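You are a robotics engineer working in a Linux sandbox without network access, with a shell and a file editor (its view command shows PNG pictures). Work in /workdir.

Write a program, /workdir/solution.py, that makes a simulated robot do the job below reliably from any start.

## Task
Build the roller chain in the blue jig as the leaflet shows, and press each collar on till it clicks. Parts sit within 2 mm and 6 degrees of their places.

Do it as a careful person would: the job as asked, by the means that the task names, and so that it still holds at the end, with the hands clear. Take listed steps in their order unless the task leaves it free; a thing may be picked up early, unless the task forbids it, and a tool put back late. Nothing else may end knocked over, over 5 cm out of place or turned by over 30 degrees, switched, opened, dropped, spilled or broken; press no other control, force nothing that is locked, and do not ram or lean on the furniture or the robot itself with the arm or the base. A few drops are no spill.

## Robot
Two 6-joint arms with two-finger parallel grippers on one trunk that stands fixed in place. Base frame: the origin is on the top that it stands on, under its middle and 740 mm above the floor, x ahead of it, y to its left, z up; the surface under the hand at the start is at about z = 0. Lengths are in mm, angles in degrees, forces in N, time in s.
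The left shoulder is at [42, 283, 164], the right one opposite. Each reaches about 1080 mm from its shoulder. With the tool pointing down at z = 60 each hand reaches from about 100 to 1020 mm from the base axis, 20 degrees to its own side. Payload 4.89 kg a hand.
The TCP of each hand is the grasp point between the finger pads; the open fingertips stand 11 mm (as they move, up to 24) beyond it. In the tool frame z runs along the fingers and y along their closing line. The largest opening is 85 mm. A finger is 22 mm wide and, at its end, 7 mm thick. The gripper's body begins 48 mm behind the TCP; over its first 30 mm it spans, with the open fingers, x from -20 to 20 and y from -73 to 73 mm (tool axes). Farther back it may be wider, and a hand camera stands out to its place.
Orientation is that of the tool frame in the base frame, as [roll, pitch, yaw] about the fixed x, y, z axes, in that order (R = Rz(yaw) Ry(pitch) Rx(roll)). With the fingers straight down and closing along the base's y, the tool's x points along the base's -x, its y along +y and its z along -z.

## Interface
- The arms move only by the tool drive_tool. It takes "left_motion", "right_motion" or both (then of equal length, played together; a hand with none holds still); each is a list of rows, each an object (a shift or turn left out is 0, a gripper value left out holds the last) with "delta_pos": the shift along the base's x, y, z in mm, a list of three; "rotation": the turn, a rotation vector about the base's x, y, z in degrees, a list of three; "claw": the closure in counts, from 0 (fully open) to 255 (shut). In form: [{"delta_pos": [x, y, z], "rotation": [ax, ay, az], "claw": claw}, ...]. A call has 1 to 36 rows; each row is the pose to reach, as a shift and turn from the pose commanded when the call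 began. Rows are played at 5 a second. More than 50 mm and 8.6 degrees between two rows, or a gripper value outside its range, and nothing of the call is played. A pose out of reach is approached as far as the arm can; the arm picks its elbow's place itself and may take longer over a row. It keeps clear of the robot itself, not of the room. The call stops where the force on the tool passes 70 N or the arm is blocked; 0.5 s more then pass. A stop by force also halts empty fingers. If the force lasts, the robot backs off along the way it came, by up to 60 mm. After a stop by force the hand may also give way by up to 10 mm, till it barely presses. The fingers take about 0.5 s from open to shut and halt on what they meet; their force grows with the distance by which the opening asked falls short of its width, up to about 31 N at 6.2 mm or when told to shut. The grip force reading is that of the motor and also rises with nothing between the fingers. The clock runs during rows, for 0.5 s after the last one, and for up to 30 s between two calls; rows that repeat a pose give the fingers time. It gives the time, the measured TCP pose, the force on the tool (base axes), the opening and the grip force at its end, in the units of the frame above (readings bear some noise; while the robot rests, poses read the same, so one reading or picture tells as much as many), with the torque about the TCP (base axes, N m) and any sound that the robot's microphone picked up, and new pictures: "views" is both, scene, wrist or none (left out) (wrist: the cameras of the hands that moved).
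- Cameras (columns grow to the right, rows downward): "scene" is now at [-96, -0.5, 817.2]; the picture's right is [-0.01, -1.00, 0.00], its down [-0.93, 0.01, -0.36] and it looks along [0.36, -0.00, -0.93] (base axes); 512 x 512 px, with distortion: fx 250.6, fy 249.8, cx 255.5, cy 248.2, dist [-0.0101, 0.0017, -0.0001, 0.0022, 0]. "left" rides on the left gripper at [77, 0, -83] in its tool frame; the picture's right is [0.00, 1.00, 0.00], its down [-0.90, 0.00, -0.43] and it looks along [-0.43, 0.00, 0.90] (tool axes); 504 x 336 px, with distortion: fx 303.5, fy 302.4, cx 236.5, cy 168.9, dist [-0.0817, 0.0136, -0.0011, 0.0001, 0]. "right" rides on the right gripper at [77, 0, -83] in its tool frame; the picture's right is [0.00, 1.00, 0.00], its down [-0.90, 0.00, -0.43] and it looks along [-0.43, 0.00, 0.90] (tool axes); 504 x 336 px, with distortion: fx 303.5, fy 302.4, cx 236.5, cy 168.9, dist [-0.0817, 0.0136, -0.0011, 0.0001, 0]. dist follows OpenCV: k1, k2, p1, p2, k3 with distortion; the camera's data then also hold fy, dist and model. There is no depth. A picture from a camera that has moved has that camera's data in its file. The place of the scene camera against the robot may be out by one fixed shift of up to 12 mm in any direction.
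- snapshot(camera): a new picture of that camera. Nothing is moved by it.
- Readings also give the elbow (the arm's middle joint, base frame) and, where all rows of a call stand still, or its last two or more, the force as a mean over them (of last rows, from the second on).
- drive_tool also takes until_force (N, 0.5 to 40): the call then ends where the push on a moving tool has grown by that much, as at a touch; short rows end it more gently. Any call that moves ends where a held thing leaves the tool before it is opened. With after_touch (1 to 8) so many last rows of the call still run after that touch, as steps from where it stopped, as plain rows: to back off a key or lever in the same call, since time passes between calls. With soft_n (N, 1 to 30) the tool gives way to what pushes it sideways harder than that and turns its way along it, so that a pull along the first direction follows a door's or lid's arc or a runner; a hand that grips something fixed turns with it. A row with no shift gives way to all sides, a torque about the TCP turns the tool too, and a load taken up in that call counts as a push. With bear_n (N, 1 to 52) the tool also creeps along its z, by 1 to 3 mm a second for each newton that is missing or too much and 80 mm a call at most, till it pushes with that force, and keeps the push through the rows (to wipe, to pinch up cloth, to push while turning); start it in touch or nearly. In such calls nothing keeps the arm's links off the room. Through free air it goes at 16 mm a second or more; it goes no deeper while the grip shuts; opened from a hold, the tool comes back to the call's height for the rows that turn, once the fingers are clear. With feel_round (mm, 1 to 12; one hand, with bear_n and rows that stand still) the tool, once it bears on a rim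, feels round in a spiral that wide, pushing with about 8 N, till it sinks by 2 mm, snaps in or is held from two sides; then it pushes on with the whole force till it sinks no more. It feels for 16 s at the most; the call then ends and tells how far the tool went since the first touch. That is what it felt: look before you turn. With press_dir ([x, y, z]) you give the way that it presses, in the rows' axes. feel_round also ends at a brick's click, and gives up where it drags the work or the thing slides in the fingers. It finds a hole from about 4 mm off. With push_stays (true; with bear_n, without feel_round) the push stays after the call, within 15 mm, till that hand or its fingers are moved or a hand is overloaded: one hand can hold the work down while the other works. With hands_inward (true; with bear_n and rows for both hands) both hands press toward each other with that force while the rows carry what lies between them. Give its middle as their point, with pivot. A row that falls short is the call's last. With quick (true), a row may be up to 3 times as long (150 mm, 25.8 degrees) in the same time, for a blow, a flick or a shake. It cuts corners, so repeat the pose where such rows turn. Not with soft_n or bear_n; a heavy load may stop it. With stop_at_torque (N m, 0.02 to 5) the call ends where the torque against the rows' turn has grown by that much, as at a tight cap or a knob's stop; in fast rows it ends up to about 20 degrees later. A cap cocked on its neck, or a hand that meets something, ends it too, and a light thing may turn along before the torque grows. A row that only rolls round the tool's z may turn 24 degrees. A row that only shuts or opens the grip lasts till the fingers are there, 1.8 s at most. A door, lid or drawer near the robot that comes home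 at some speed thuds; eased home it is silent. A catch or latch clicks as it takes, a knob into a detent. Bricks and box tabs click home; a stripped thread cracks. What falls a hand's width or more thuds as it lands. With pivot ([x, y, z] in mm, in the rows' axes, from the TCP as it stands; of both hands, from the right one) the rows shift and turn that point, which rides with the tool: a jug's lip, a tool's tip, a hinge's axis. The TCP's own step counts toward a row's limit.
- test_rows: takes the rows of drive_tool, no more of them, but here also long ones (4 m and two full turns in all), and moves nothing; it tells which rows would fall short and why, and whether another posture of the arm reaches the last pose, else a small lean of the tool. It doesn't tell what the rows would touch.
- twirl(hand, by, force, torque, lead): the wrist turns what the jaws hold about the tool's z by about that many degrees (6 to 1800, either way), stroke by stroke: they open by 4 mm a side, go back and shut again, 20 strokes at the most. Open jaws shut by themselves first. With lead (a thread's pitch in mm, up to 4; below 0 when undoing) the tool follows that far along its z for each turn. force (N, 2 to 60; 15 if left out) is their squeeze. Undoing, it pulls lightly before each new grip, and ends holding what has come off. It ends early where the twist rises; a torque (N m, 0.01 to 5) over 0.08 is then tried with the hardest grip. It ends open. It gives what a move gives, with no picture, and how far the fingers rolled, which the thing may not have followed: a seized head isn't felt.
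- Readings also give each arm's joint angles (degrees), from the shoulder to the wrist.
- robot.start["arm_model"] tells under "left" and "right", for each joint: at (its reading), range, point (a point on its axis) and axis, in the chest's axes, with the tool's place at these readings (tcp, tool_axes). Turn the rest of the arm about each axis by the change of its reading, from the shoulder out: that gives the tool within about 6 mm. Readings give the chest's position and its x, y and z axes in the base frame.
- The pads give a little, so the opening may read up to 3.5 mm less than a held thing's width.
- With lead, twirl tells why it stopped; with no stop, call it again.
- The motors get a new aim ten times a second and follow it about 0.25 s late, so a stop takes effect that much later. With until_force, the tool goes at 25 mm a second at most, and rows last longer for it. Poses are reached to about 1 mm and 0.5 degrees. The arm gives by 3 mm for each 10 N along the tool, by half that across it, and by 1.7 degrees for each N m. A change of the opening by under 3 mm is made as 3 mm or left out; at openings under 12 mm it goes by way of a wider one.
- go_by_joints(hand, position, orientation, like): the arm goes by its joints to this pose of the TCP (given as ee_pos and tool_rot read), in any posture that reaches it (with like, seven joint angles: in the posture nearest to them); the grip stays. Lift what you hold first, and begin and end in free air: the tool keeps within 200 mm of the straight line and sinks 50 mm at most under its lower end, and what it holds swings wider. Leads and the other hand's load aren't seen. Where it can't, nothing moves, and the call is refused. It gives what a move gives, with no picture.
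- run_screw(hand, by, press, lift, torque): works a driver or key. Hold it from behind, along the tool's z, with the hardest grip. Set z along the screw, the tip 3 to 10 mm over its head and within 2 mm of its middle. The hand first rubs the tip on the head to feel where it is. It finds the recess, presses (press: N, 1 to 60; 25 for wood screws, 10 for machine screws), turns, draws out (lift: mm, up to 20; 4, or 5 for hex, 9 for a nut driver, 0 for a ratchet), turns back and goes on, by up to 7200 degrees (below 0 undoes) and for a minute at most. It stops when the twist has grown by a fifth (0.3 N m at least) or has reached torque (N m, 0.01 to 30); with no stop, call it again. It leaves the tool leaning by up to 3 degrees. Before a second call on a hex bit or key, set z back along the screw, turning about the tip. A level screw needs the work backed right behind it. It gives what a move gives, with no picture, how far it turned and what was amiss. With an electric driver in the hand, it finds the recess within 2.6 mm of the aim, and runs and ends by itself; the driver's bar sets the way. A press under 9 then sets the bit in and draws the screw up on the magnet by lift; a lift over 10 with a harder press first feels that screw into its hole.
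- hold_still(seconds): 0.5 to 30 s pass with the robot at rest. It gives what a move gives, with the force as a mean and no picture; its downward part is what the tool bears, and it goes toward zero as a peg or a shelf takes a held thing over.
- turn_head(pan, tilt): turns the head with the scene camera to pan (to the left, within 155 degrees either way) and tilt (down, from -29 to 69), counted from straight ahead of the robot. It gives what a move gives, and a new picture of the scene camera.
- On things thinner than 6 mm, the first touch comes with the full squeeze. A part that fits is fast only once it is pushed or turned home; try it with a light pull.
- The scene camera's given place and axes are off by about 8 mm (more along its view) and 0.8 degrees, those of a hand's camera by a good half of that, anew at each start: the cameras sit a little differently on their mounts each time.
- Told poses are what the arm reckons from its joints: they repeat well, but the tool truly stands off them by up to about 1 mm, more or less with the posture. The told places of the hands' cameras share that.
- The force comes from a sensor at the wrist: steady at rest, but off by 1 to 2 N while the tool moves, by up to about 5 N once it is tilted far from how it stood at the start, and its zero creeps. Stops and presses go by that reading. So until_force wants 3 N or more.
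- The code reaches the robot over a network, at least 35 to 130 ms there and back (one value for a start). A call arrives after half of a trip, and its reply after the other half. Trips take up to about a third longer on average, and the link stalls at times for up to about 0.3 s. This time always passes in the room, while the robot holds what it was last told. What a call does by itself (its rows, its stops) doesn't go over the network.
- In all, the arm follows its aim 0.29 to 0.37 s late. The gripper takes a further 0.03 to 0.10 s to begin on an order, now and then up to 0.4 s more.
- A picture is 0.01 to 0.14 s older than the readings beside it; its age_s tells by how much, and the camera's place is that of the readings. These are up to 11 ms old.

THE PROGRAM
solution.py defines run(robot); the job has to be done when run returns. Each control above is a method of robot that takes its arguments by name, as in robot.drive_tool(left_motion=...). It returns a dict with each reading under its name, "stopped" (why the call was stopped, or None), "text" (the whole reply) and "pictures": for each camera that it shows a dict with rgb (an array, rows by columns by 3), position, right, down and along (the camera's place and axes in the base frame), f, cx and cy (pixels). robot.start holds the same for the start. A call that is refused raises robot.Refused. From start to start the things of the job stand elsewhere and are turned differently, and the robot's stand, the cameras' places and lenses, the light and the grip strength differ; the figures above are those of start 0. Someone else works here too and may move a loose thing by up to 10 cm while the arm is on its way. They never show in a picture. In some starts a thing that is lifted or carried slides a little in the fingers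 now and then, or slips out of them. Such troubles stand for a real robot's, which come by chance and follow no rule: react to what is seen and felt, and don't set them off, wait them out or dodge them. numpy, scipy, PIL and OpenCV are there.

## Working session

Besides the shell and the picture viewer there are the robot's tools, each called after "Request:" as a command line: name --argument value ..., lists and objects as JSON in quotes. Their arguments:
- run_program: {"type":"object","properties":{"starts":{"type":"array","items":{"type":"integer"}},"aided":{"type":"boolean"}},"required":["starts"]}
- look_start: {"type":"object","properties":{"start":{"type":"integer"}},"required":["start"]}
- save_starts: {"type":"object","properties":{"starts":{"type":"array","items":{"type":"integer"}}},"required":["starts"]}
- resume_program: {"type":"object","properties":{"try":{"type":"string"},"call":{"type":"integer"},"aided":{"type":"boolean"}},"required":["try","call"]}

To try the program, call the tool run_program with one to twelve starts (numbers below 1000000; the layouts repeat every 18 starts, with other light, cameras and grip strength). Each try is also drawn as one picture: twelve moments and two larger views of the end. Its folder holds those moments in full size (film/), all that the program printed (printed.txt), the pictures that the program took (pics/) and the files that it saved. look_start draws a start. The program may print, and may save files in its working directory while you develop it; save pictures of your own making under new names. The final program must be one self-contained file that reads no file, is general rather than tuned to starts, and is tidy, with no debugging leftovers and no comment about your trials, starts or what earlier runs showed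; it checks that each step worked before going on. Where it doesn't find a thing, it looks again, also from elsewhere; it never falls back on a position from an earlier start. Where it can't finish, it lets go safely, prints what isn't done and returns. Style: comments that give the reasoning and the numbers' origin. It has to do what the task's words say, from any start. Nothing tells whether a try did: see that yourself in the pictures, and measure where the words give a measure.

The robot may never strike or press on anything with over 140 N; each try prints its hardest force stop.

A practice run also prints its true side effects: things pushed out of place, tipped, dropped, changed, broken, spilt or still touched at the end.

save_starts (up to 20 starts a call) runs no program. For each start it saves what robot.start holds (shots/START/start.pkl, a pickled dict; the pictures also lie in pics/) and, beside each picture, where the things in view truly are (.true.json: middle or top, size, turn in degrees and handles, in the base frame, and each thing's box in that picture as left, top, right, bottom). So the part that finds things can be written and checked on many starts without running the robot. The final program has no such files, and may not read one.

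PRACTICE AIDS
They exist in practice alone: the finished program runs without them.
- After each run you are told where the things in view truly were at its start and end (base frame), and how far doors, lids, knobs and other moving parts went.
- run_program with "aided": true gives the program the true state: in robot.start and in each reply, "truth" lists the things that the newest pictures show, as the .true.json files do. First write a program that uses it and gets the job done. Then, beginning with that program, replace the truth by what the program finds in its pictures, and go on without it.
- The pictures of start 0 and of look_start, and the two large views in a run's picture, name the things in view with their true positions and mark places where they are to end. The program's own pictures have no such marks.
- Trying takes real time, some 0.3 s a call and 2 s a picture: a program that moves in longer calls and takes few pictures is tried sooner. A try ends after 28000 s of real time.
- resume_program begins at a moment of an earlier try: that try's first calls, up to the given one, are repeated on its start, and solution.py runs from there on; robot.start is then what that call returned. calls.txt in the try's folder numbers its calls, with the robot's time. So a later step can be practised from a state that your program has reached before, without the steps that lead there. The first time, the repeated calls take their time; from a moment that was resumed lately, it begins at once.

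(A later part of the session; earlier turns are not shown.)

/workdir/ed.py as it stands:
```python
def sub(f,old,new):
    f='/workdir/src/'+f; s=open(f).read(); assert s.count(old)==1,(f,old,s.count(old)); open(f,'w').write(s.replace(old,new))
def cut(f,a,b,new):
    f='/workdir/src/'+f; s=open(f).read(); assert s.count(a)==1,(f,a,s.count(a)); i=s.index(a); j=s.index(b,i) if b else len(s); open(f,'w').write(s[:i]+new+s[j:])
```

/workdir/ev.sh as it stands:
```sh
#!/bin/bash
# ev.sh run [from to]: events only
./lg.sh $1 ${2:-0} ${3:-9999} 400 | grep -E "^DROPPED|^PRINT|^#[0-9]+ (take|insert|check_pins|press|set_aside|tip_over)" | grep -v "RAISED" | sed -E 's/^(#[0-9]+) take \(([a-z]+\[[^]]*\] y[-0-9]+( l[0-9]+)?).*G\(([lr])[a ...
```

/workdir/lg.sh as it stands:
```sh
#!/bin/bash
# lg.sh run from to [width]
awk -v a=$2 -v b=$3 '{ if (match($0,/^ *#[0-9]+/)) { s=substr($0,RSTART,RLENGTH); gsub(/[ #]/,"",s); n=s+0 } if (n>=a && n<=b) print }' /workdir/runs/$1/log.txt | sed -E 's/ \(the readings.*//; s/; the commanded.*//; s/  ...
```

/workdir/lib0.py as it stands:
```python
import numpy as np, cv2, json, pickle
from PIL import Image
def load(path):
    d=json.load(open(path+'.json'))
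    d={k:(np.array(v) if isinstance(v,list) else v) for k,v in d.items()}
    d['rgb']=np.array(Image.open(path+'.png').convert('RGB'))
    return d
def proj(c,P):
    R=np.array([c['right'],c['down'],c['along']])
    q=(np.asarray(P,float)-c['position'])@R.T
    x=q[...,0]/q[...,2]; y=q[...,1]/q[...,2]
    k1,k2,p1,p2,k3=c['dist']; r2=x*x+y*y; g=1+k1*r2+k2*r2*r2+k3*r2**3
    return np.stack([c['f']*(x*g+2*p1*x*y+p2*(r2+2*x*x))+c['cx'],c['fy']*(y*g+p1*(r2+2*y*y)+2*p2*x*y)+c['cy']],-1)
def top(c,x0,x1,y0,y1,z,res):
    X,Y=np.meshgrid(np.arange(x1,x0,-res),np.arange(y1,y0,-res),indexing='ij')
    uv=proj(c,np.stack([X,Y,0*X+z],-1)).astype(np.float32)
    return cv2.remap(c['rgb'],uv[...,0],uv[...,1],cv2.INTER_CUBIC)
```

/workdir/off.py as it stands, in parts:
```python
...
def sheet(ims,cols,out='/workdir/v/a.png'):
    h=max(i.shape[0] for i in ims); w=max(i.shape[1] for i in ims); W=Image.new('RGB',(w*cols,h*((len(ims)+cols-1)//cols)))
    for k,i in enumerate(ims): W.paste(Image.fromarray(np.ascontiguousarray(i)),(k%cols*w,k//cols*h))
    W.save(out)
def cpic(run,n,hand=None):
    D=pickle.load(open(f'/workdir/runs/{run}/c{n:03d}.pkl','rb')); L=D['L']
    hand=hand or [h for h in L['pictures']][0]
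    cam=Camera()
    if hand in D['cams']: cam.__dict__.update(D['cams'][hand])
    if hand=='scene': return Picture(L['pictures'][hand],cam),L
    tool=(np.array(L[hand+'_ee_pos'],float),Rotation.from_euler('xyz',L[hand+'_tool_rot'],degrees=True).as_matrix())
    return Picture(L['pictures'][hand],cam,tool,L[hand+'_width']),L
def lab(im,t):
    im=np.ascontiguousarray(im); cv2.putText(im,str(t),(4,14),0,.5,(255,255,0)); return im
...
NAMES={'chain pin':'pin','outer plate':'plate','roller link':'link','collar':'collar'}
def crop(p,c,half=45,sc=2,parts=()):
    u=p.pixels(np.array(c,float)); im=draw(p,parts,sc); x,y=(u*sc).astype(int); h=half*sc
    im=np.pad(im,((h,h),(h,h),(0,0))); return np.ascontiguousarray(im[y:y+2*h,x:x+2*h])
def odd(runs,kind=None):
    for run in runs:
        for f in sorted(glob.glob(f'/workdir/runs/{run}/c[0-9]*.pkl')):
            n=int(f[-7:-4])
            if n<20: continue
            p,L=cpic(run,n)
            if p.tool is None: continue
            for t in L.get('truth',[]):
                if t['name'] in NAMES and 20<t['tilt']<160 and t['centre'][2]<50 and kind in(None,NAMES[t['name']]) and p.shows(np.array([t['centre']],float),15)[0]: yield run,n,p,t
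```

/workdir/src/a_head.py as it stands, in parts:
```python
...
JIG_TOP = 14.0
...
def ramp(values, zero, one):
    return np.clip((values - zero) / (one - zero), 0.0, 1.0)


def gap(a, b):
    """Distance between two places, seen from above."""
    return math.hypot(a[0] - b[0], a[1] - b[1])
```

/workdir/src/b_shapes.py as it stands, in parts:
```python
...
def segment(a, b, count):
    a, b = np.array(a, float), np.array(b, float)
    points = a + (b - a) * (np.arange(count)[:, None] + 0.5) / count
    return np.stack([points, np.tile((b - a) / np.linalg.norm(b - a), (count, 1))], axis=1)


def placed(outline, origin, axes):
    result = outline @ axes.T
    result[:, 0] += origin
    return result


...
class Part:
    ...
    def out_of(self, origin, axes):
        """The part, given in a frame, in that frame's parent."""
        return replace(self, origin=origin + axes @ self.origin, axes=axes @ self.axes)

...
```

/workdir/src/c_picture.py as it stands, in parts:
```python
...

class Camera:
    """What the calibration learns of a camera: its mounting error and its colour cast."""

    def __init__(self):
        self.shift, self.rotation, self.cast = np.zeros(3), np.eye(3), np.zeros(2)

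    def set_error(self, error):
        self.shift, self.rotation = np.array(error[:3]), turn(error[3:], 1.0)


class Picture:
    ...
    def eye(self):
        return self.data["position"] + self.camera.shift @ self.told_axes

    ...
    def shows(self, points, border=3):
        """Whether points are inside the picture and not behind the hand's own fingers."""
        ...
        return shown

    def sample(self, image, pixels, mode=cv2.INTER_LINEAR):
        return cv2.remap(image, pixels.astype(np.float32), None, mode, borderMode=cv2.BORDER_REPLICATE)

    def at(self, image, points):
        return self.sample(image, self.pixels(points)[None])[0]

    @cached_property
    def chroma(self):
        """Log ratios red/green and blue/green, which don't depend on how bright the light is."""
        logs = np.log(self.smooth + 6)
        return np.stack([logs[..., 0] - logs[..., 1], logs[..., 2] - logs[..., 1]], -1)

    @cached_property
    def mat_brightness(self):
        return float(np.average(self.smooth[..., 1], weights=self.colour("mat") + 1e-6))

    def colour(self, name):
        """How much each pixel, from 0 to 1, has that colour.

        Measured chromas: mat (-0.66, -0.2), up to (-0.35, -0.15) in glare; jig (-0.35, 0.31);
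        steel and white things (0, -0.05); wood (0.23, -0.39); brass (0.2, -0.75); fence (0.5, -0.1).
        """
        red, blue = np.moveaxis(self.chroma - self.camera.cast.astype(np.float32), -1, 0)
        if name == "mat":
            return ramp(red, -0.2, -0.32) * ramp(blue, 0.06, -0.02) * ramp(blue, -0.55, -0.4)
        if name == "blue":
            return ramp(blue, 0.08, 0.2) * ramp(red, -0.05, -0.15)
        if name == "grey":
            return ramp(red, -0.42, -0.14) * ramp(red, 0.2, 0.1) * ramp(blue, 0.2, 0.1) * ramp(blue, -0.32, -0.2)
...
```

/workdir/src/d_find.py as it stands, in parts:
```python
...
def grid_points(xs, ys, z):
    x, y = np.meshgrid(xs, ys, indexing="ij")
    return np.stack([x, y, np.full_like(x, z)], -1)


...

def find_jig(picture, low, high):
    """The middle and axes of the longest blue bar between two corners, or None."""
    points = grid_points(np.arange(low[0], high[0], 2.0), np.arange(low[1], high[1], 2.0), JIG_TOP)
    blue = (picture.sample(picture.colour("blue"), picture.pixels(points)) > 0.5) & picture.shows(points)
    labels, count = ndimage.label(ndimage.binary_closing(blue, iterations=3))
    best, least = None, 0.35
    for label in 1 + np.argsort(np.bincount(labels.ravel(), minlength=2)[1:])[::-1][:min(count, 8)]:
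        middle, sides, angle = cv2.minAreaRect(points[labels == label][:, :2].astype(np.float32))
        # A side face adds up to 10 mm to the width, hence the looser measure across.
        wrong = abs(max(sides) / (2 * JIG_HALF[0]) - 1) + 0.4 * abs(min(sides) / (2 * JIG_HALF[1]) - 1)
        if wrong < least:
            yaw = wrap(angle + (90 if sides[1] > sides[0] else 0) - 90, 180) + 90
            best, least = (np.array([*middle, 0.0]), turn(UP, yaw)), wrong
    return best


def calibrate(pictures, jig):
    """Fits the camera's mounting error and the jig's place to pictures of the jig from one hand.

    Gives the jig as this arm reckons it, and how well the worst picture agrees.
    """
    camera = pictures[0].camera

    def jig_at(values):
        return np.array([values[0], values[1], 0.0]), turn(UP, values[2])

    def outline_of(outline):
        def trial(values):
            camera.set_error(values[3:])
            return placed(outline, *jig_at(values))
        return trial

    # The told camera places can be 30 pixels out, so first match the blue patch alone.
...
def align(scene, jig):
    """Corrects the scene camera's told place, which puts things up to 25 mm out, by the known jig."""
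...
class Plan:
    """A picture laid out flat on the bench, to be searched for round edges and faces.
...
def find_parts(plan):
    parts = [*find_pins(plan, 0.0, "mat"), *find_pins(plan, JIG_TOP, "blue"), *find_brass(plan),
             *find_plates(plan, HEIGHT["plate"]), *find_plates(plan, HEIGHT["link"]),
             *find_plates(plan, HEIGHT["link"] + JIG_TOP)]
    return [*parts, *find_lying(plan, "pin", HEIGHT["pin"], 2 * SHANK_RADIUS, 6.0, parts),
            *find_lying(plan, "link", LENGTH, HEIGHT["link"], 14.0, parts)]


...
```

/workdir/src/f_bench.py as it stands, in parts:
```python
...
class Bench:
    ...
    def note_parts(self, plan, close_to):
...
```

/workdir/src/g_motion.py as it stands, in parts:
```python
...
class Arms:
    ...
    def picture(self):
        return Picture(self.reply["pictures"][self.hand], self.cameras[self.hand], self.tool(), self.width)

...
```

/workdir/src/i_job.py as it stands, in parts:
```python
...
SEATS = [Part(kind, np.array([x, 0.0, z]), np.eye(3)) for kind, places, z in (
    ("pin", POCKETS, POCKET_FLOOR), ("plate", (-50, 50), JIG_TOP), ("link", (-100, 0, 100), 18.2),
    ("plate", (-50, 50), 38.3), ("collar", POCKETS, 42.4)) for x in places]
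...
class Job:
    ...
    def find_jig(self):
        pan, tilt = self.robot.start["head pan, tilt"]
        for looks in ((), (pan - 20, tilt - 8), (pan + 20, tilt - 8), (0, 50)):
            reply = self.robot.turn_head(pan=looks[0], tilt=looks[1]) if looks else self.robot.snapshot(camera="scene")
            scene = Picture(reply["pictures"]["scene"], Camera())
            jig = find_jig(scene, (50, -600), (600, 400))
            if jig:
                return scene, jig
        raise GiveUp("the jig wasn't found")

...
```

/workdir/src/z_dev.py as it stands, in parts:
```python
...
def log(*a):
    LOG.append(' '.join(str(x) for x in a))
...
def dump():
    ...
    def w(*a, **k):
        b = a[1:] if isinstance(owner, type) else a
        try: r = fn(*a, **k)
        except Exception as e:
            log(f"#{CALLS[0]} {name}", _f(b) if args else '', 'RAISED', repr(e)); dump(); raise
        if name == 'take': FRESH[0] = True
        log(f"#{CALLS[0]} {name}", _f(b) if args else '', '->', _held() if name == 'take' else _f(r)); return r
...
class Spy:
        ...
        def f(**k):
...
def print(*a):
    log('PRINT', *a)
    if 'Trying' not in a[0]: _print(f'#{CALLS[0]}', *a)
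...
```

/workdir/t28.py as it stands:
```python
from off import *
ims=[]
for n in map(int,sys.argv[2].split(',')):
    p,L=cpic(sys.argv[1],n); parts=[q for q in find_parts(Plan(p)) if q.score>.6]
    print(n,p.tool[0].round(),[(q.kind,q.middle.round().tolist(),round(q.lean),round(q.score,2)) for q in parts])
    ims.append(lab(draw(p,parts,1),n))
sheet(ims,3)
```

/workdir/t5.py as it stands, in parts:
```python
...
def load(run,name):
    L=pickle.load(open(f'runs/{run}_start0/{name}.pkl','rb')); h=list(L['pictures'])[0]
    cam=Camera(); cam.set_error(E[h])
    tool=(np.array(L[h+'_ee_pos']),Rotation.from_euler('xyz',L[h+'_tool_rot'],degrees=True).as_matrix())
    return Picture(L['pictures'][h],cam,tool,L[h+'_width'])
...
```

View /workdir/v/a.png

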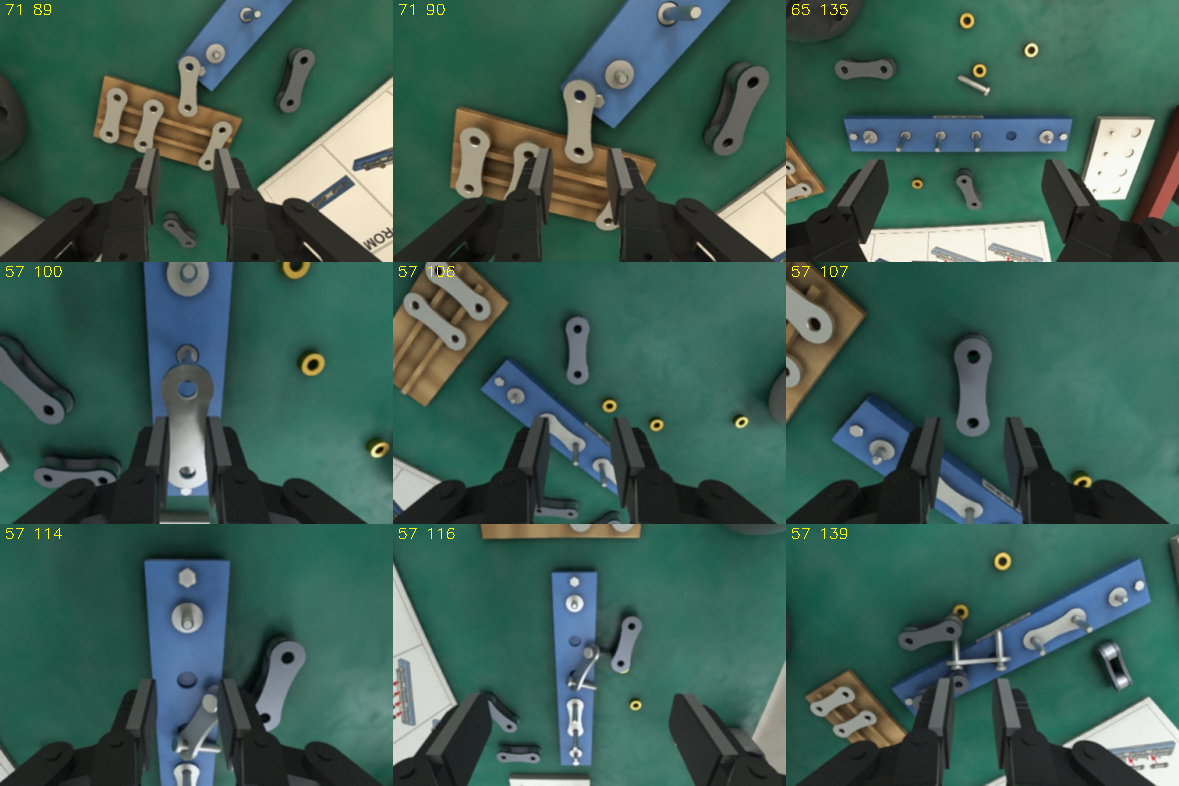

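```bash
cd /workdir; python3 t28.py 017_start64 284,297,300,303,444,447 | cut -c1-400
```

```text
284 [ 343. -368.  190.] [('collar', [357.0, -293.0, 8.0], 0, 1.0), ('collar', [256.0, -194.0, 8.0], 0, 1.0), ('collar', [339.0, -357.0, 8.0], 0, 1.0), ('collar', [343.0, -379.0, 8.0], 0, 0.98)]
297 [ 461. -260.  220.] [('collar', [359.0, -290.0, 8.0], 0, 1.0), ('collar', [185.0, -165.0, 8.0], 0, 1.0), ('collar', [397.0, -97.0, 8.0], 0, 0.86), ('plate', [343.0, -366.0, 16.0], 15, 1.0), ('plate', [353.0, -358.0, 32.0], 0, 0.8), ('plate', [258.0, -188.0, 32.0], 0, 0.75)]
300 [264. -91. 190.] [('collar', [355.0, -287.0, 8.0], 0, 1.0), ('collar', [169.0, 90.0, 8.0], 0, 1.0), ('link', [260.0, -255.0, 10.0], 0, 0.68), ('link', [264.0, -243.0, 24.0], 0, 0.75), ('link', [264.0, -39.0, 24.0], 0, 0.9), ('link', [263.0, -193.0, 24.0], 0, 0.75), ('link', [266.0, -140.0, 31.0], 5, 0.84)]
303 [ 344. -366.  190.] [('collar', [354.0, -292.0, 8.0], 0, 1.0), ('collar', [340.0, -357.0, 8.0], 0, 1.0), ('collar', [346.0, -378.0, 8.0], 0, 1.0)]
444 [282. 536. 190.] [('collar', [272.0, 550.0, 8.0], 0, 1.0)]
447 [285. 446. 190.] [('collar', [265.0, 456.0, 8.0], 0, 0.64), ('collar', [267.0, 480.0, 8.0], 0, 0.62)]
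```

View /workdir/v/a.png

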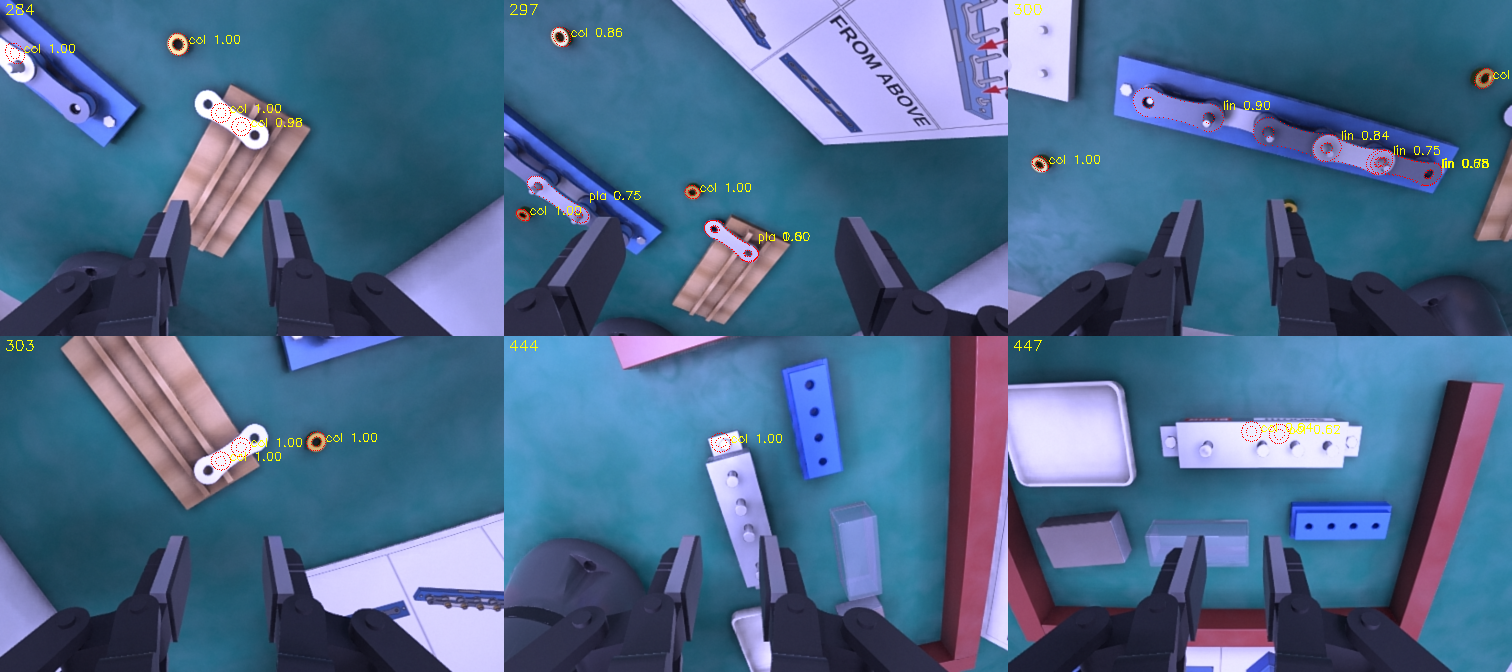

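```bash
cd /workdir; cat > t29.py <<'E'
# detection benchmark on stored pictures with truth: python3 t29.py out.pkl step [part of 2]
from off import *
from multiprocessing import Pool
cv2.setNumThreads(1)
def bench_of(run):
    cal=pickle.load(open(f'runs/{run}/cal.pkl','rb'))
    ns=[int(f.split('/')[-1][1:-4]) for f in sorted(glob.glob(f'runs/{run}/c[0-9]*.pkl'))]
    scene,_=cpic(run,ns[0],'scene'); align(scene,cal['jigs']['left'])
    return Bench(scene,cal['jigs']['left']),cal,sorted(ns)
def one(a):
    run,step=a
    try: b,cal,ns=bench_of(run)
    except Exception as e: return []
    out=[]; ns=[n for n in ns if n>18 and n<520]
    for n in ns[::step]:
        p,L=cpic(run,n)
        if p.tool is None or 'truth' not in L or L[list(L['pictures'])[0]+'_width']<21: continue
        T=[(NAMES[t['name']],np.array(t['centre'],float),t['tilt']) for t in L['truth'] if t['name'] in NAMES]
        seats=[s.out_of(*b.jig) for s in SEATS]
        b.built=[s for s in seats if any(k==s.kind and np.linalg.norm(c-s.middle)<4 for k,c,_ in T)]
        # things hidden under built parts are built too
        b.built+=[s for s in seats if s not in b.built and any(gap(o.origin,s.origin)<26 and o.origin[2]>s.origin[2] for o in b.built)]
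        b.loose=[]; b.note_parts(Plan(p),None)
        def hit(q,k,c):
            a_,b_=q.middle-p.eye,c-p.eye
            return q.kind==k and np.linalg.norm(np.cross(a_,b_))<14*np.linalg.norm(a_)
        for q in b.loose:
            ok=any(hit(q,k,c) for k,c,_ in T)
            if not ok: out.append(('false',run,n,q.kind,q.middle,q.lean,q.score))
        for k,c,tilt in T:
            if any(k==s.kind and np.linalg.norm(c-s.middle)<4 for s in seats): continue
            r=12 if k=='collar' else 25 if k=='pin' else 40
            if not p.shows(c+np.array([(r,0,0),(-r,0,0),(0,r,0),(0,-r,0),(0,0,0)]),8).all() or np.linalg.norm(c-p.eye)>380 or c[2]>60: continue
            out.append(('hit' if any(hit(q,k,c) for q in b.loose) else 'miss',run,n,k,c,tilt,0))
    return out
if __name__=='__main__':
    runs=[f.split('/')[1] for f in sorted(glob.glob('runs/01[2-9]_*/cal.pkl')+glob.glob('runs/02*/cal.pkl')) if not f.startswith('runs/016')]
    with Pool(2) as P: R=sum(P.map(one,[(r,int(sys.argv[2])) for r in runs],1),[])
    pickle.dump(R,open(sys.argv[1],'wb'))
    print(sorted(Counter((r[3],r[0],'odd' if 8<r[5]<172 else '') for r in R).items()))
E
python3 - <<'E'
import glob,pickle,numpy as np
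C=[(f.split('/')[1],h,c['cast'].round(2)) for f in sorted(glob.glob('/workdir/runs/01[2-7]*/cal.pkl')) for h,c in pickle.load(open(f,'rb'))['cams'].items()]
A=np.array([c[2] for c in C]); print(A.min(0),A.max(0),A.std(0)); print([c for c in C if abs(c[2]).max()>.25])
E
time timeout 570 python3 t29.py b0.pkl 5
```

```text
[-0.07 -0.07] [0.09 0.38] [0.03514275 0.05904279]
[('workdir', 'left', array([0.01, 0.38]))]
real	9m30.046s
user	0m0.671s
sys	0m0.102s
```

```bash
cd /workdir; pkill -f t29.py; cat > t30.py <<'E'
from off import *
rows=[]
for f in sorted(glob.glob('shots/*/start.pkl'))+sorted(glob.glob('runs/01[2-7]*/c00[0-9].pkl')):
    D=pickle.load(open(f,'rb')); L=D.get('L',D)
    for cam,d in L['pictures'].items():
        if 'runs' in f and cam!='scene': continue
        p=Picture(d,Camera()); s=p.smooth; c=p.chroma
        m=(c[...,0]<-.35)&(c[...,1]<c[...,0]+.9)
        g=s[...,1]; w=(g>np.percentile(g,90))&(s.max(2)<250)
        rows.append((f,cam,m.mean(),*np.median(c[m],0),np.median(g[m]),*(np.median(c[w],0) if w.any() else (0,0)),np.percentile(g,93),(s.max(2)>250).mean()))
for cam in ('scene','left','right'):
    A=np.array([r[2:] for r in rows if r[1]==cam]); print(cam,len(A)); print(' min',A.min(0)); print(' med',np.median(A,0)); print(' max',A.max(0))
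    med=np.median(A,0)
    for r in rows:
        if r[1]==cam and (abs(r[4]-med[2])>.12 or abs(r[3]-med[1])>.15): print('   ',r[0],np.array(r[2:]))
E
python3 t30.py
```

```text
scene 52
 min [  0.1   -0.72  -0.24  64.71  -0.06  -0.11 155.82   0.  ]
 med [  0.15  -0.67  -0.18  77.93   0.    -0.05 186.69   0.  ]
 max [  0.23  -0.6   -0.07 101.72   0.06   0.03 240.05   0.04]
left 18
 min [  0.01  -0.69  -0.24  63.44  -0.02  -0.11 150.24   0.  ]
 med [  0.24  -0.62  -0.16  77.6    0.03  -0.06 178.41   0.  ]
 max [  0.37  -0.46  -0.1   91.91   0.06  -0.02 228.42   0.02]
    shots/15/start.pkl [  0.05  -0.46  -0.13  69.     0.03  -0.06 177.74   0.  ]
    shots/16/start.pkl [  0.01  -0.46  -0.16  75.25   0.03  -0.08 183.45   0.  ]
right 18
 min [  0.23  -0.78  -0.23  63.86  -0.04  -0.11 147.03   0.  ]
 med [  0.4   -0.71  -0.19  76.83   0.02  -0.07 176.38   0.  ]
 max [  0.53  -0.6   -0.13  91.12   0.11  -0.02 201.98   0.01]
```

```bash
cd /workdir; cat > t31.py <<'E'
from off import *
run=sys.argv[1]
ns=sorted(int(f.split('/')[-1][1:-4]) for f in glob.glob(f'runs/{run}/c[0-9]*.pkl'))
ims=[]
for n in ns[:14]+ns[14::12]:
    p,L=cpic(run,n); c=p.chroma; m=(c[...,0]<-.35)&(c[...,1]<c[...,0]+1.0)
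    print(n,list(L['pictures']),np.median(c[m],0),np.median(p.smooth[m],0),p.camera.cast)
    if len(ims)<12: ims.append(lab(cv2.resize(p.data['rgb'],(300,200)),n))
sheet(ims,4)
E
python3 t31.py 017_start64
```

```text
3 ['scene'] [-0.69 -0.2 ] [37.55 82.63 66.32] [0. 0.]
5 ['left'] [-0.64  0.25] [ 43.89  90.8  118.06] [0. 0.]
6 ['left'] [-0.63  0.25] [ 51.72 106.94 137.28] [0. 0.]
7 ['left'] [-0.63  0.25] [ 48.61 101.11 129.91] [0. 0.]
8 ['left'] [-0.68  0.24] [ 46.94 100.83 129.42] [0. 0.]
10 ['left'] [-0.6   0.25] [ 52.97 106.03 136.88] [0. 0.]
11 ['left'] [-0.63  0.24] [ 57.   116.17 148.97] [-0.02  0.33]
12 ['left'] [-0.63  0.25] [ 54.91 112.75 144.69] [-0.02  0.33]
13 ['left'] [-0.64  0.24] [ 49.74 103.86 133.44] [-0.02  0.33]
14 ['left'] [-0.68  0.24] [ 49.55 105.8  135.73] [-0.02  0.33]
16 ['left'] [-0.6   0.25] [ 55.94 110.77 143.  ] [-0.02  0.33]
20 ['right'] [-0.7  -0.22] [ 46.16 100.63  80.69] [0. 0.]
21 ['right'] [-0.67 -0.22] [ 51.68 106.19  85.55] [0. 0.]
22 ['right'] [-0.67 -0.21] [ 49.78 105.75  86.19] [0. 0.]
23 ['right'] [-0.64 -0.21] [ 55.57 111.16  90.42] [0. 0.]
52 ['right'] [-0.72 -0.22] [ 49.46 113.3   89.4 ] [-0.   -0.03]
84 ['right'] [-0.7  -0.22] [ 47.53 102.43  81.86] [-0.   -0.03]
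111 ['right'] [-0.65 -0.21] [ 53.65 109.34  90.55] [-0.   -0.03]
140 ['left'] [-0.69  0.24] [ 41.52  90.34 116.17] [0.01 0.38]
155 ['left'] [-0.67  0.24] [ 50.77 106.54 137.31] [0.01 0.38]
182 ['left'] [-0.68  0.24] [ 48.75 104.88 134.08] [0.01 0.38]
215 ['left'] [-0.67  0.24] [ 46.    97.47 124.38] [0.01 0.38]
248 ['left'] [-0.69  0.23] [ 53.58 113.14 143.99] [0.01 0.38]
261 ['left'] [-0.67  0.24] [ 53.69 110.86 142.78] [0.01 0.38]
288 ['left'] [-0.6   0.25] [ 49.34  97.23 125.95] [0.01 0.38]
303 ['left'] [-0.67  0.24] [ 46.93  96.97 124.83] [0.01 0.38]
323 ['left'] [-0.6   0.25] [ 61.86 119.75 154.97] [0.01 0.38]
339 ['left'] [-0.67  0.24] [ 45.41  96.83 125.  ] [0.01 0.38]
354 ['left'] [-0.57  0.25] [ 60.66 112.12 146.22] [0.01 0.38]
382 ['left'] [-0.58  0.26] [ 52.78 100.97 132.14] [0.01 0.38]
402 ['left'] [-0.68  0.24] [ 51.31 109.13 139.97] [0.01 0.38]
444 ['left'] [-0.63  0.25] [ 67.47 137.01 176.01] [0.01 0.38]
469 ['right'] [-0.63 -0.21] [ 49.65 102.13  81.58] [-0.   -0.03]
```

View /workdir/v/a.png

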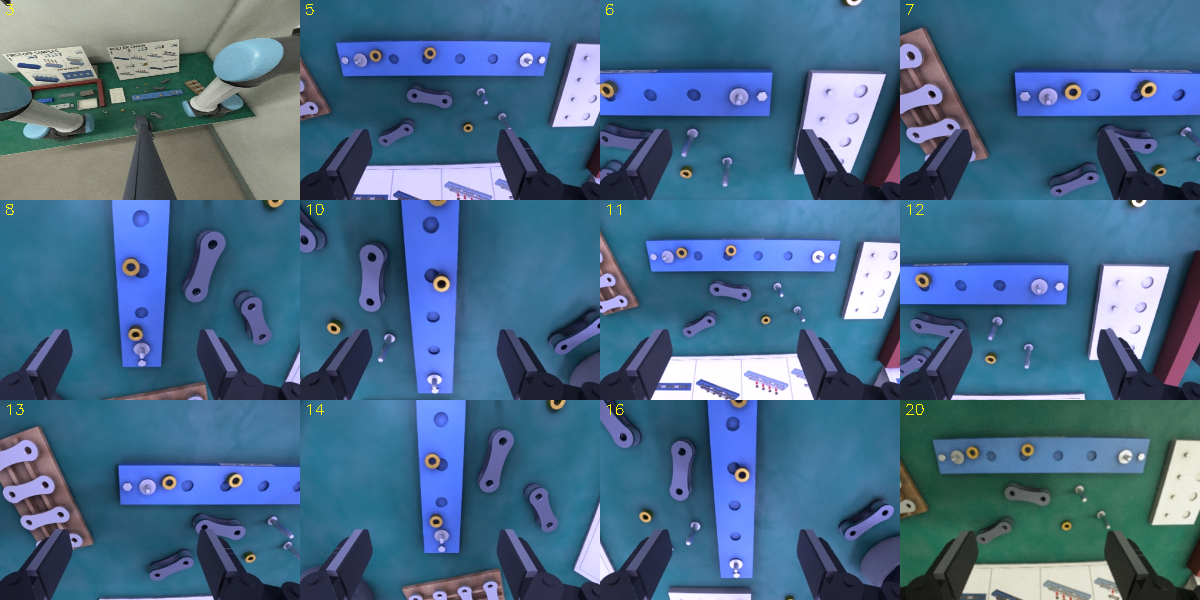

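```bash
cd /workdir; cat > t32.py <<'E'
from off import *
rows=[]
G=grid_points(np.arange(100,430,6.),np.arange(-450,250,6.),0.).reshape(-1,3)
def mat(ps):
    c=np.concatenate([p.at(p.smooth,G[p.shows(G)]) for p in ps]); l=np.log(c+6); ch=l[:,::2]-l[:,1:2]
    m=np.median(ch,0); near=np.abs(ch-m).max(1)<.15; m=np.median(ch[near],0); near=np.abs(ch-m).max(1)<.15
    return np.median(ch[near],0),np.median(c[near,1]),near.mean()
for f in sorted(glob.glob('runs/01[2-7]*/cal.pkl')):
    run=f.split('/')[1]; cal=pickle.load(open(f,'rb'))
    ns=sorted(int(f.split('/')[-1][1:-4]) for f in glob.glob(f'runs/{run}/c0[0-2]*.pkl'))
    P={}
    for n in ns:
        p,L=cpic(run,n); P.setdefault(list(L['pictures'])[0],[]).append(p)
    for h,ps in P.items():
        ps=ps[:4]; m,g,sh=mat(ps); jig=cal['jigs'].get(h,cal['jigs']['left'])
        # leaflet white: brightest unclipped neutral-ish pixels
        c=np.concatenate([p.smooth.reshape(-1,3) for p in ps]); c=c[c.max(1)<245]; l=np.log(c+6); ch=l[:,::2]-l[:,1:2]-(m-(-.66,-.2)); w=(np.abs(ch-(0,-.05)).max(1)<.2)&(c[:,1]>1.6*g)
        wh=np.median(l[w,::2]-l[w,1:2],0) if w.any() else (np.nan,np.nan)
        rows.append((run,h,*(m-(-.66,-.2)),*(cal['cams'][h]['cast'] if h!='scene' else (np.nan,)*2),*wh,g,sh))
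A=np.array([r[2:] for r in rows if r[1]!='scene'])
print('mat-jig',np.median(A[:,:2]-A[:,2:4],0),(A[:,:2]-A[:,2:4]).std(0),'mat-white',np.nanmedian(A[:,:2]-A[:,4:6],0),np.nanstd(A[:,:2]-A[:,4:6],0),'jig-white',np.nanmedian(A[:,2:4]-A[:,4:6],0),np.nanstd(A[:,2:4]-A[:,4:6],0))
print('G',A[:,6].min(),np.median(A[:,6]),A[:,6].max(),'share',A[:,7].min())
A=np.array([r[2:] for r in rows if r[1]=='scene']); print('scene',A[:,:2].min(0),A[:,:2].max(0),np.nanmedian(A[:,:2]-A[:,4:6],0),np.nanstd(A[:,:2]-A[:,4:6],0),A[:,6].min(),A[:,6].max(),A[:,7].min())
E
python3 t32.py; grep -n "smooth\|chroma\|\.cast\|mat_brightness" src/[a-i]_*.py | cut -c1-170
```

```text
src/c_picture.py:14:        self.shift, self.rotation, self.cast = np.zeros(3), np.eye(3), np.zeros(2)
src/c_picture.py:25:        self.smooth = cv2.GaussianBlur(data["rgb"].astype(np.float32), (0, 0), 0.6)
src/c_picture.py:57:        rows, columns = self.smooth.shape[:2]
src/c_picture.py:77:    def chroma(self):
src/c_picture.py:79:        logs = np.log(self.smooth + 6)
src/c_picture.py:83:    def mat_brightness(self):
src/c_picture.py:84:        return float(np.average(self.smooth[..., 1], weights=self.colour("mat") + 1e-6))
src/c_picture.py:89:        Measured chromas: mat (-0.66, -0.2), up to (-0.35, -0.15) in glare; jig (-0.35, 0.31);
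src/c_picture.py:92:        red, blue = np.moveaxis(self.chroma - self.camera.cast.astype(np.float32), -1, 0)
src/c_picture.py:101:            glint = ramp(self.smooth[..., 0], 225, 250)
src/c_picture.py:102:            return ramp(blue - 0.3 * glint, -0.42, -0.6) * ramp(red, -0.2, -0.02) * ramp(self.smooth[..., 0], 28, 48)
src/c_picture.py:116:        image = self.smooth if image is None else image
src/c_picture.py:181:        return patches if part.kind in ROUND else np.dstack([picture.smooth, patches])
src/d_find.py:56:    seen = np.concatenate([picture.at(picture.chroma, face)[picture.shows(face)] for picture in pictures])
src/d_find.py:57:    camera.cast = np.median(seen, axis=0) - (-0.35, 0.31)
src/d_find.py:87:        flat = cv2.GaussianBlur(picture.sample(np.log(picture.smooth + 20), self.pixels), (0, 0), 0.7)
src/d_find.py:192:        red, blue = np.median(picture.at(picture.chroma, face), axis=0) - picture.camera.cast
src/d_find.py:193:        brightness = np.median(picture.at(picture.smooth, face)[:, 1]) / picture.mat_brightnessTraceback (most recent call last):
  File "/workdir/t32.py", line 15, in <module>
    ps=ps[:4]; m,g,sh=mat(ps); jig=cal['jigs'].get(h,cal['jigs']['left'])
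                                                     ~~~~~~~~~~~^^^^^^^^
KeyError: 'left'
```

```bash
cd /workdir; sed -i "s/; jig=cal\['jigs'\].get(h,cal\['jigs'\]\['left'\])//; s/^    ns=sorted/    if len(cal['jigs'])<2: continue\n    ns=sorted/" t32.py; python3 t32.py
```

```text
mat-jig [-0.03 -0.  ] [0.03 0.01] mat-white [-0.06  0.09] [0.03 0.01] jig-white [-0.02  0.09] [0.01 0.01]
G 68.04764556884766 87.90694427490234 106.67991638183594 share 0.38661526294978255
scene [-0.12 -0.04] [0.05 0.11] [-0.05  0.09] [0.02 0.  ] 65.2457046508789 91.53677368164062 0.4489510489510489
```

```bash
cd /workdir; rm -rf src_bak4; cp -r src src_bak4; cat > e.py <<'E'
from ed import *
sub('c_picture.py','''    """What the calibration learns of a camera: its mounting error and its colour cast."""

    def __init__(self):
        self.shift, self.rotation, self.cast = np.zeros(3), np.eye(3), np.zeros(2)
''','''    """What is learnt of a camera: its mounting error, its channels' gains and its remaining tint to red."""

    def __init__(self):
        self.shift, self.rotation, self.gains, self.tint = np.zeros(3), np.eye(3), np.ones(3, np.float32), 0.0
''')
sub('c_picture.py','''        self.smooth = cv2.GaussianBlur(data["rgb"].astype(np.float32), (0, 0), 0.6)
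''','''        self.raw = cv2.GaussianBlur(data["rgb"].astype(np.float32), (0, 0), 0.6)
''')
sub('c_picture.py','rows, columns = self.smooth.shape[:2]','rows, columns = self.raw.shape[:2]')
cut('c_picture.py','''    @cached_property
    def chroma''','''    @cached_property
    def mat_brightness''','''    @cached_property
    def clipped(self):
        return ramp(self.raw, 225, 250)

    @cached_property
    def smooth(self):
        """The picture in balance. A clipped channel is raised to the brightest one, so that white stays white."""
        balanced = self.raw * self.camera.gains
        return balanced + self.clipped * (balanced.max(2, keepdims=True) - balanced)

    @cached_property
    def chroma(self):
        return chroma_of(self.smooth)

''')
sub('c_picture.py','''class Camera:''','''def chroma_of(rgb):
    """Log ratios red/green and blue/green, which don't depend on how bright the light is."""
    logs = np.log(rgb + 6)
    return logs[..., ::2] - logs[..., 1:2]


class Camera:''')
sub('c_picture.py','''        red, blue = np.moveaxis(self.chroma - self.camera.cast.astype(np.float32), -1, 0)
''','''        red, blue = self.chroma[..., 0] - self.camera.tint, self.chroma[..., 1]
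''')
sub('c_picture.py','''            glint = ramp(self.smooth[..., 0], 225, 250)
            return ramp(blue - 0.3 * glint, -0.42, -0.6) * ramp(red, -0.2, -0.02) * ramp(self.smooth[..., 0], 28, 48)
''','''            blue = blue - 0.3 * self.clipped[..., 0] * (1 - self.clipped[..., 2])
            return ramp(blue, -0.42, -0.6) * ramp(red, -0.2, -0.02) * ramp(self.smooth[..., 0], 28, 48)
''')
sub('c_picture.py','mat (-0.66, -0.2), up to','mat (-0.69, -0.2), up to')
sub('d_find.py','''def find_jig(picture, low, high):''','''def balance(pictures):
    """Sets a camera's gains by the mat, the commonest colour on the bench; a camera's cast may be strong."""
    points = grid_points(np.arange(100, 430, 6.0), np.arange(-450, 250, 6.0), 0.0).reshape(-1, 3)
    seen = mat = np.concatenate([picture.at(picture.raw, points)[picture.shows(points)] for picture in pictures])
    for _ in range(3):
        miss = abs(chroma_of(seen) - np.median(chroma_of(mat), axis=0)).max(1)
        mat = seen[miss <= np.quantile(miss, 0.4)]
    pictures[0].camera.gains = np.float32((42, 90, 73)) / np.median(mat, axis=0)


def find_jig(picture, low, high):''')
sub('d_find.py','''    camera = pictures[0].camera

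    def jig_at''','''    camera = pictures[0].camera
    balance(pictures)

    def jig_at''')
sub('d_find.py','''    camera.cast = np.median(seen, axis=0) - (-0.35, 0.31)
''','''    # The mat's redness depends on glare; the jig's doesn't.
    camera.tint = float(np.median(seen[:, 0])) + 0.35
''')
sub('d_find.py','''axis=0) - picture.camera.cast''','''axis=0) - (picture.camera.tint, 0)''')
sub('i_job.py','''            jig = find_jig(scene, (50''','''            balance([scene])
            jig = find_jig(scene, (50''')
E
python3 e.py; cat >> off.py <<'E'
# ---- camera faults for the benchmark, and gains for old runs ----
import os
FAULT=os.environ.get('FAULT','')
def degrade(rgb,seed=0):
    if not FAULT: return rgb
    x=rgb.astype(np.float32)
    for f in FAULT.split(','):
        k,v=f.split('='); v=float(v)
        if k in 'rgb': x[...,'rgb'.index(k)]*=v
        if k=='e': x*=v
        if k=='s': x=cv2.GaussianBlur(x,(0,0),v)
        if k=='n': x+=np.random.default_rng(seed).normal(0,v,x.shape)
    return x.clip(0,255).round().astype(np.uint8)
def _raw(run,n,hand=None):
    D=pickle.load(open(f'/workdir/runs/{run}/c{n:03d}.pkl','rb')); L=D['L']
    hand=hand or [h for h in L['pictures']][0]
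    L['pictures'][hand]['rgb']=degrade(L['pictures'][hand]['rgb'],n)
    cam=Camera()
    if hand in D['cams']: cam.__dict__.update(D['cams'][hand])
    if hand=='scene': return Picture(L['pictures'][hand],cam),L,hand
    tool=(np.array(L[hand+'_ee_pos'],float),Rotation.from_euler('xyz',L[hand+'_tool_rot'],degrees=True).as_matrix())
    return Picture(L['pictures'][hand],cam,tool,L[hand+'_width']),L,hand
def numbers(run): return sorted(int(f.split('/')[-1][1:-4]) for f in glob.glob(f'/workdir/runs/{run}/c[0-9]*.pkl'))
@cache
def first_pictures(run):
    P={}
    for n in numbers(run)[:20]:
        p,L,h=_raw(run,n); P.setdefault(h,[]).append(p)
    return {h:ps[:5 if h=='left' else 4] for h,ps in P.items()}
@cache
def gains_of(run,hand):
    ps=first_pictures(run)[hand]; cam=Camera(); cal=pickle.load(open(f'/workdir/runs/{run}/cal.pkl','rb'))
    if hand!='scene': cam.shift,cam.rotation=cal['cams'][hand]['shift'],cal['cams'][hand]['rotation']
    ps=[Picture(p.data,cam,p.tool,p.opening) for p in ps]; balance(ps)
    if hand!='scene':
        face=placed(np.concatenate([segment((-140,y,JIG_TOP),(140,y,JIG_TOP),30) for y in (-18,18)]),*cal['jigs'][hand])[:,0]
        cam.tint=float(np.median(np.concatenate([p.at(p.chroma,face)[p.shows(face)] for p in ps])[:,0]))+.35
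    return cam.gains,cam.tint
def cpic(run,n,hand=None):
    p,L,hand=_raw(run,n,hand)
    if 'gains' in Camera().__dict__ and (FAULT or int(run[:3])<18 or hand=='scene'): p.camera.gains,p.camera.tint=gains_of(run,hand)
    return p,L
E
python3 t28.py 017_start64 284,297,300,303,444,447 | cut -c1-400; python3 - <<'E'
import cProfile,pstats
from off import *
p,L=cpic('017_start64',297)
cProfile.run('find_parts(Plan(p))','/tmp/prof'); pstats.Stats('/tmp/prof').sort_stats('cumtime').print_stats(14)
E
```

```text
284 [ 343. -368.  190.] [('collar', [357.0, -293.0, 8.0], 0, 1.0), ('plate', [342.0, -368.0, 12.0], 14, 1.0), ('plate', [343.0, -367.0, 18.0], 0, 0.84), ('plate', [342.0, -367.0, 14.0], 16, 1.0), ('link', [263.0, -239.0, 24.0], 0, 0.72)]
297 [ 461. -260.  220.] [('collar', [359.0, -290.0, 8.0], 0, 1.0), ('collar', [185.0, -165.0, 8.0], 0, 1.0), ('collar', [396.0, -97.0, 8.0], 0, 1.0), ('plate', [343.0, -367.0, 15.0], 14, 1.0), ('plate', [353.0, -358.0, 32.0], 0, 0.81), ('link', [258.0, -188.0, 24.0], 0, 0.77)]
300 [264. -91. 190.] [('collar', [356.0, -287.0, 8.0], 0, 1.0), ('collar', [169.0, 90.0, 8.0], 0, 1.0), ('link', [260.0, -255.0, 10.0], 0, 0.64), ('link', [264.0, -243.0, 24.0], 0, 0.75), ('link', [264.0, -39.0, 24.0], 0, 0.9), ('plate', [263.0, -193.0, 32.0], 0, 0.74), ('link', [266.0, -140.0, 32.0], 5, 0.82)]
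303 [ 344. -366.  190.] [('collar', [355.0, -292.0, 8.0], 0, 1.0), ('plate', [343.0, -367.0, 13.0], 15, 1.0), ('plate', [341.0, -367.0, 18.0], 0, 0.95), ('plate', [342.0, -367.0, 15.0], 17, 1.0)]
444 [282. 536. 190.] []
447 [285. 446. 190.] []
Fri Dec 25 12:34:08 2026    /tmp/prof

         93169 function calls (93084 primitive calls) in 3.417 seconds

   Ordered by: cumulative time
   List reduced from 284 to 14 due to restriction <14>

   ncalls  tottime  percall  cumtime  percall filename:lineno(function)
        1    0.000    0.000    3.417    3.417 {built-in method builtins.exec}
        1    0.002    0.002    3.417    3.417 <string>:1(<module>)
        1    0.001    0.001    2.911    2.911 sol:659(find_parts)
       55    2.078    0.038    2.078    0.038 {filter2D}
        2    0.001    0.001    1.379    0.689 sol:608(find_lying)
       24    0.002    0.000    1.207    0.050 sol:574(bar)
        3    0.003    0.001    0.735    0.245 sol:627(find_plates)
       10    0.001    0.000    0.725    0.073 sol:558(ring)
       96    0.007    0.000    0.686    0.007 {built-in method builtins.sum}
       30    0.000    0.000    0.657    0.022 sol:565(<genexpr>)
        2    0.004    0.002    0.640    0.320 sol:595(find_pins)
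        1    0.007    0.007    0.504    0.504 sol:523(__init__)
       11    0.001    0.000    0.439    0.040 sol:567(face)
       45    0.006    0.000    0.264    0.006 sol:546(lifted)
```

```bash
cd /workdir; sed -i "s/^    runs=\[.*/    runs=[f.split('\/')[1] for f in sorted(glob.glob('runs\/0[12]*\/cal.pkl')) if f[5:8]>='012' and f[5:8]!='016'][::int(sys.argv[3])]/" t29.py; (OMP_NUM_THREADS=1 OPENBLAS_NUM_THREADS=1 nohup python3 t29.py b0.pkl 7 1 > b0.txt 2>&1 &); ./ev.sh 017_start61 | cut -c1-130 | awk 'NR>28' | head -40
```

```text
#148 take plate[350.4, -298.6, 18.2] y-72 l 108.4, -0 o31 c0 E
#154 IN plate -50
#159 take plate[392.8, -284.4, 18.2] y-72 l 108.4, -0 o31 c0 E
#165 IN plate 50
#170 take link[361.8, 89.5, 10.2] y10 l 10.3, -0 o31 c1 E
#176 IN link -100
#181 take link[163.9, -31.9, 10.2] y-41 l 318.6, 0 o31 c1 E
#187 IN link 0
#192 take link[100.5, 48.4, 10.1] y173 l 353, 5 o31 c43 E
DROPPED link [([157, 53, 10], -35, 0)]
  ! the part slipped out of the fingers.
#196 check_pins
#201 take link[155.7, 54.6, 15.9] y-36 l6 l 325, 0 o31 c1 E
#207 IN link 100
#212 take plate[434.4, -270.5, 18.2] y-71 l 288.4, 0 o31 c0 E
#218 IN plate -50
#223 take plate[475.7, -256.6, 18.1] y-72 l 288.5, -0 o31 c0 E
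DROPPED plate [([265, -90, 16], -90, 0), ([265, 10, 16], -90, 0), ([265, -90, 40], -90, 0)]
  ! the part slipped out of the fingers.
#227 check_pins
#232 take plate[356.4, -104.9, 2.1] y-83 l -82.6, -0 o31 c2 E
DROPPED plate [([265, 10, 16], -90, 0), ([307, -16, 12], -90, 90)]
  ! the plate isn't on its seat.
     13   ! the pin isn't where it was.
  ! the link isn't where it was.
      5   ! the pin isn't where it was.
#1269 check_pins
      2   ! the pin isn't where it was.
PRINT Not done: no plate was found.
PRINT 10 of 15 parts are in, and 0 of 4 collars clicked.
```

```bash
cd /workdir; grep -E "^#[0-9]+ take .*RAISED" runs/017_start61/log.txt | cut -c1-75 | tail -22; python3 - <<'E'
from off import *
ims=[]
for run,c in (('017_start61',(307,-16,12)),('015_start40',(135,-289,11))):
    ns=[n for n in numbers(run) if n>(235 if '61' in run else 159)]; k=0
    for n in ns[:60]:
        p,L=cpic(run,n)
        if p.tool is None or not p.shows(np.array([c],float)+[(0,0,0),(30,0,0),(0,30,0),(-30,0,0),(0,-30,0)],10).all(): continue
        if np.linalg.norm(p.eye-c)>345: continue
        ims.append(lab(crop(p,c,50,2),f'{n} {np.linalg.norm(p.eye-c):.0f}')); k+=1
        if k==12: break
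sheet(ims,6)
E
```

```text
#61 take (pin[242.5, -69.1, 5.5] y-103 l95 s0.96, None) RAISED Trouble("the
#288 take (pin[274.5, -28.2, 5.5] y178 l95 s0.89, None) RAISED Trouble("the
#343 take (pin[257.2, 69.4, 5.5] y-1 l95 s0.75, None) RAISED Trouble("the p
#402 take (pin[274.8, 60.6, 5.5] y178 l95 s0.78, None) RAISED Trouble("the 
#456 take (pin[275.0, -37.8, 5.5] y178 l95 s0.86, None) RAISED Trouble("the
#516 take (pin[274.6, -140.3, 5.5] y178 l95 s0.82, None) RAISED Trouble("th
#571 take (pin[253.4, 70.3, 5.5] y-1 l95 s0.79, None) RAISED Trouble("the p
#631 take (pin[298.6, 13.1, 5.5] y-173 l95 s0.82, None) RAISED Trouble("the
#695 take (pin[294.6, 13.6, 5.5] y-172 l95 s0.81, None) RAISED Trouble("the
#746 take (pin[274.4, -29.7, 5.5] y178 l95 s0.87, None) RAISED Trouble("the
#801 take (pin[257.5, -120.4, 5.5] y-1 l95 s0.82, None) RAISED Trouble("the
#856 take (pin[252.9, -24.6, 5.5] y-176 l95 s0.78, None) RAISED Trouble("th
#910 take (pin[253.8, 63.8, 5.5] y-0 l95 s0.76, None) RAISED Trouble("the p
#969 take (pin[254.1, -131.3, 5.5] y-4 l95 s0.75, None) RAISED Trouble("the
#1011 take (link[304.2, -14.7, 11.9] y90 l90 s0.76, None) RAISED Trouble("t
#1063 take (pin[274.6, -139.8, 5.5] y178 l95 s0.81, None) RAISED Trouble("t
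#1110 take (pin[294.8, 7.4, 5.5] y-172 l95 s0.78, None) RAISED Trouble("the
#1160 take (pin[255.8, 42.2, 5.5] y-176 l95 s0.78, None) RAISED Trouble("th
#1193 take (pin[275.1, -143.7, 5.5] y178 l95 s0.77, None) RAISED Trouble("t
#1236 take (pin[294.7, 3.5, 5.5] y-171 l95 s0.75, None) RAISED Trouble("the
#1294 take (pin[294.9, -5.9, 5.5] y-10 l95 s0.82, None) RAISED Trouble("the
#1329 take (pin[252.7, 71.1, 5.5] y-1 l95 s0.78, None) RAISED Trouble("the 
```

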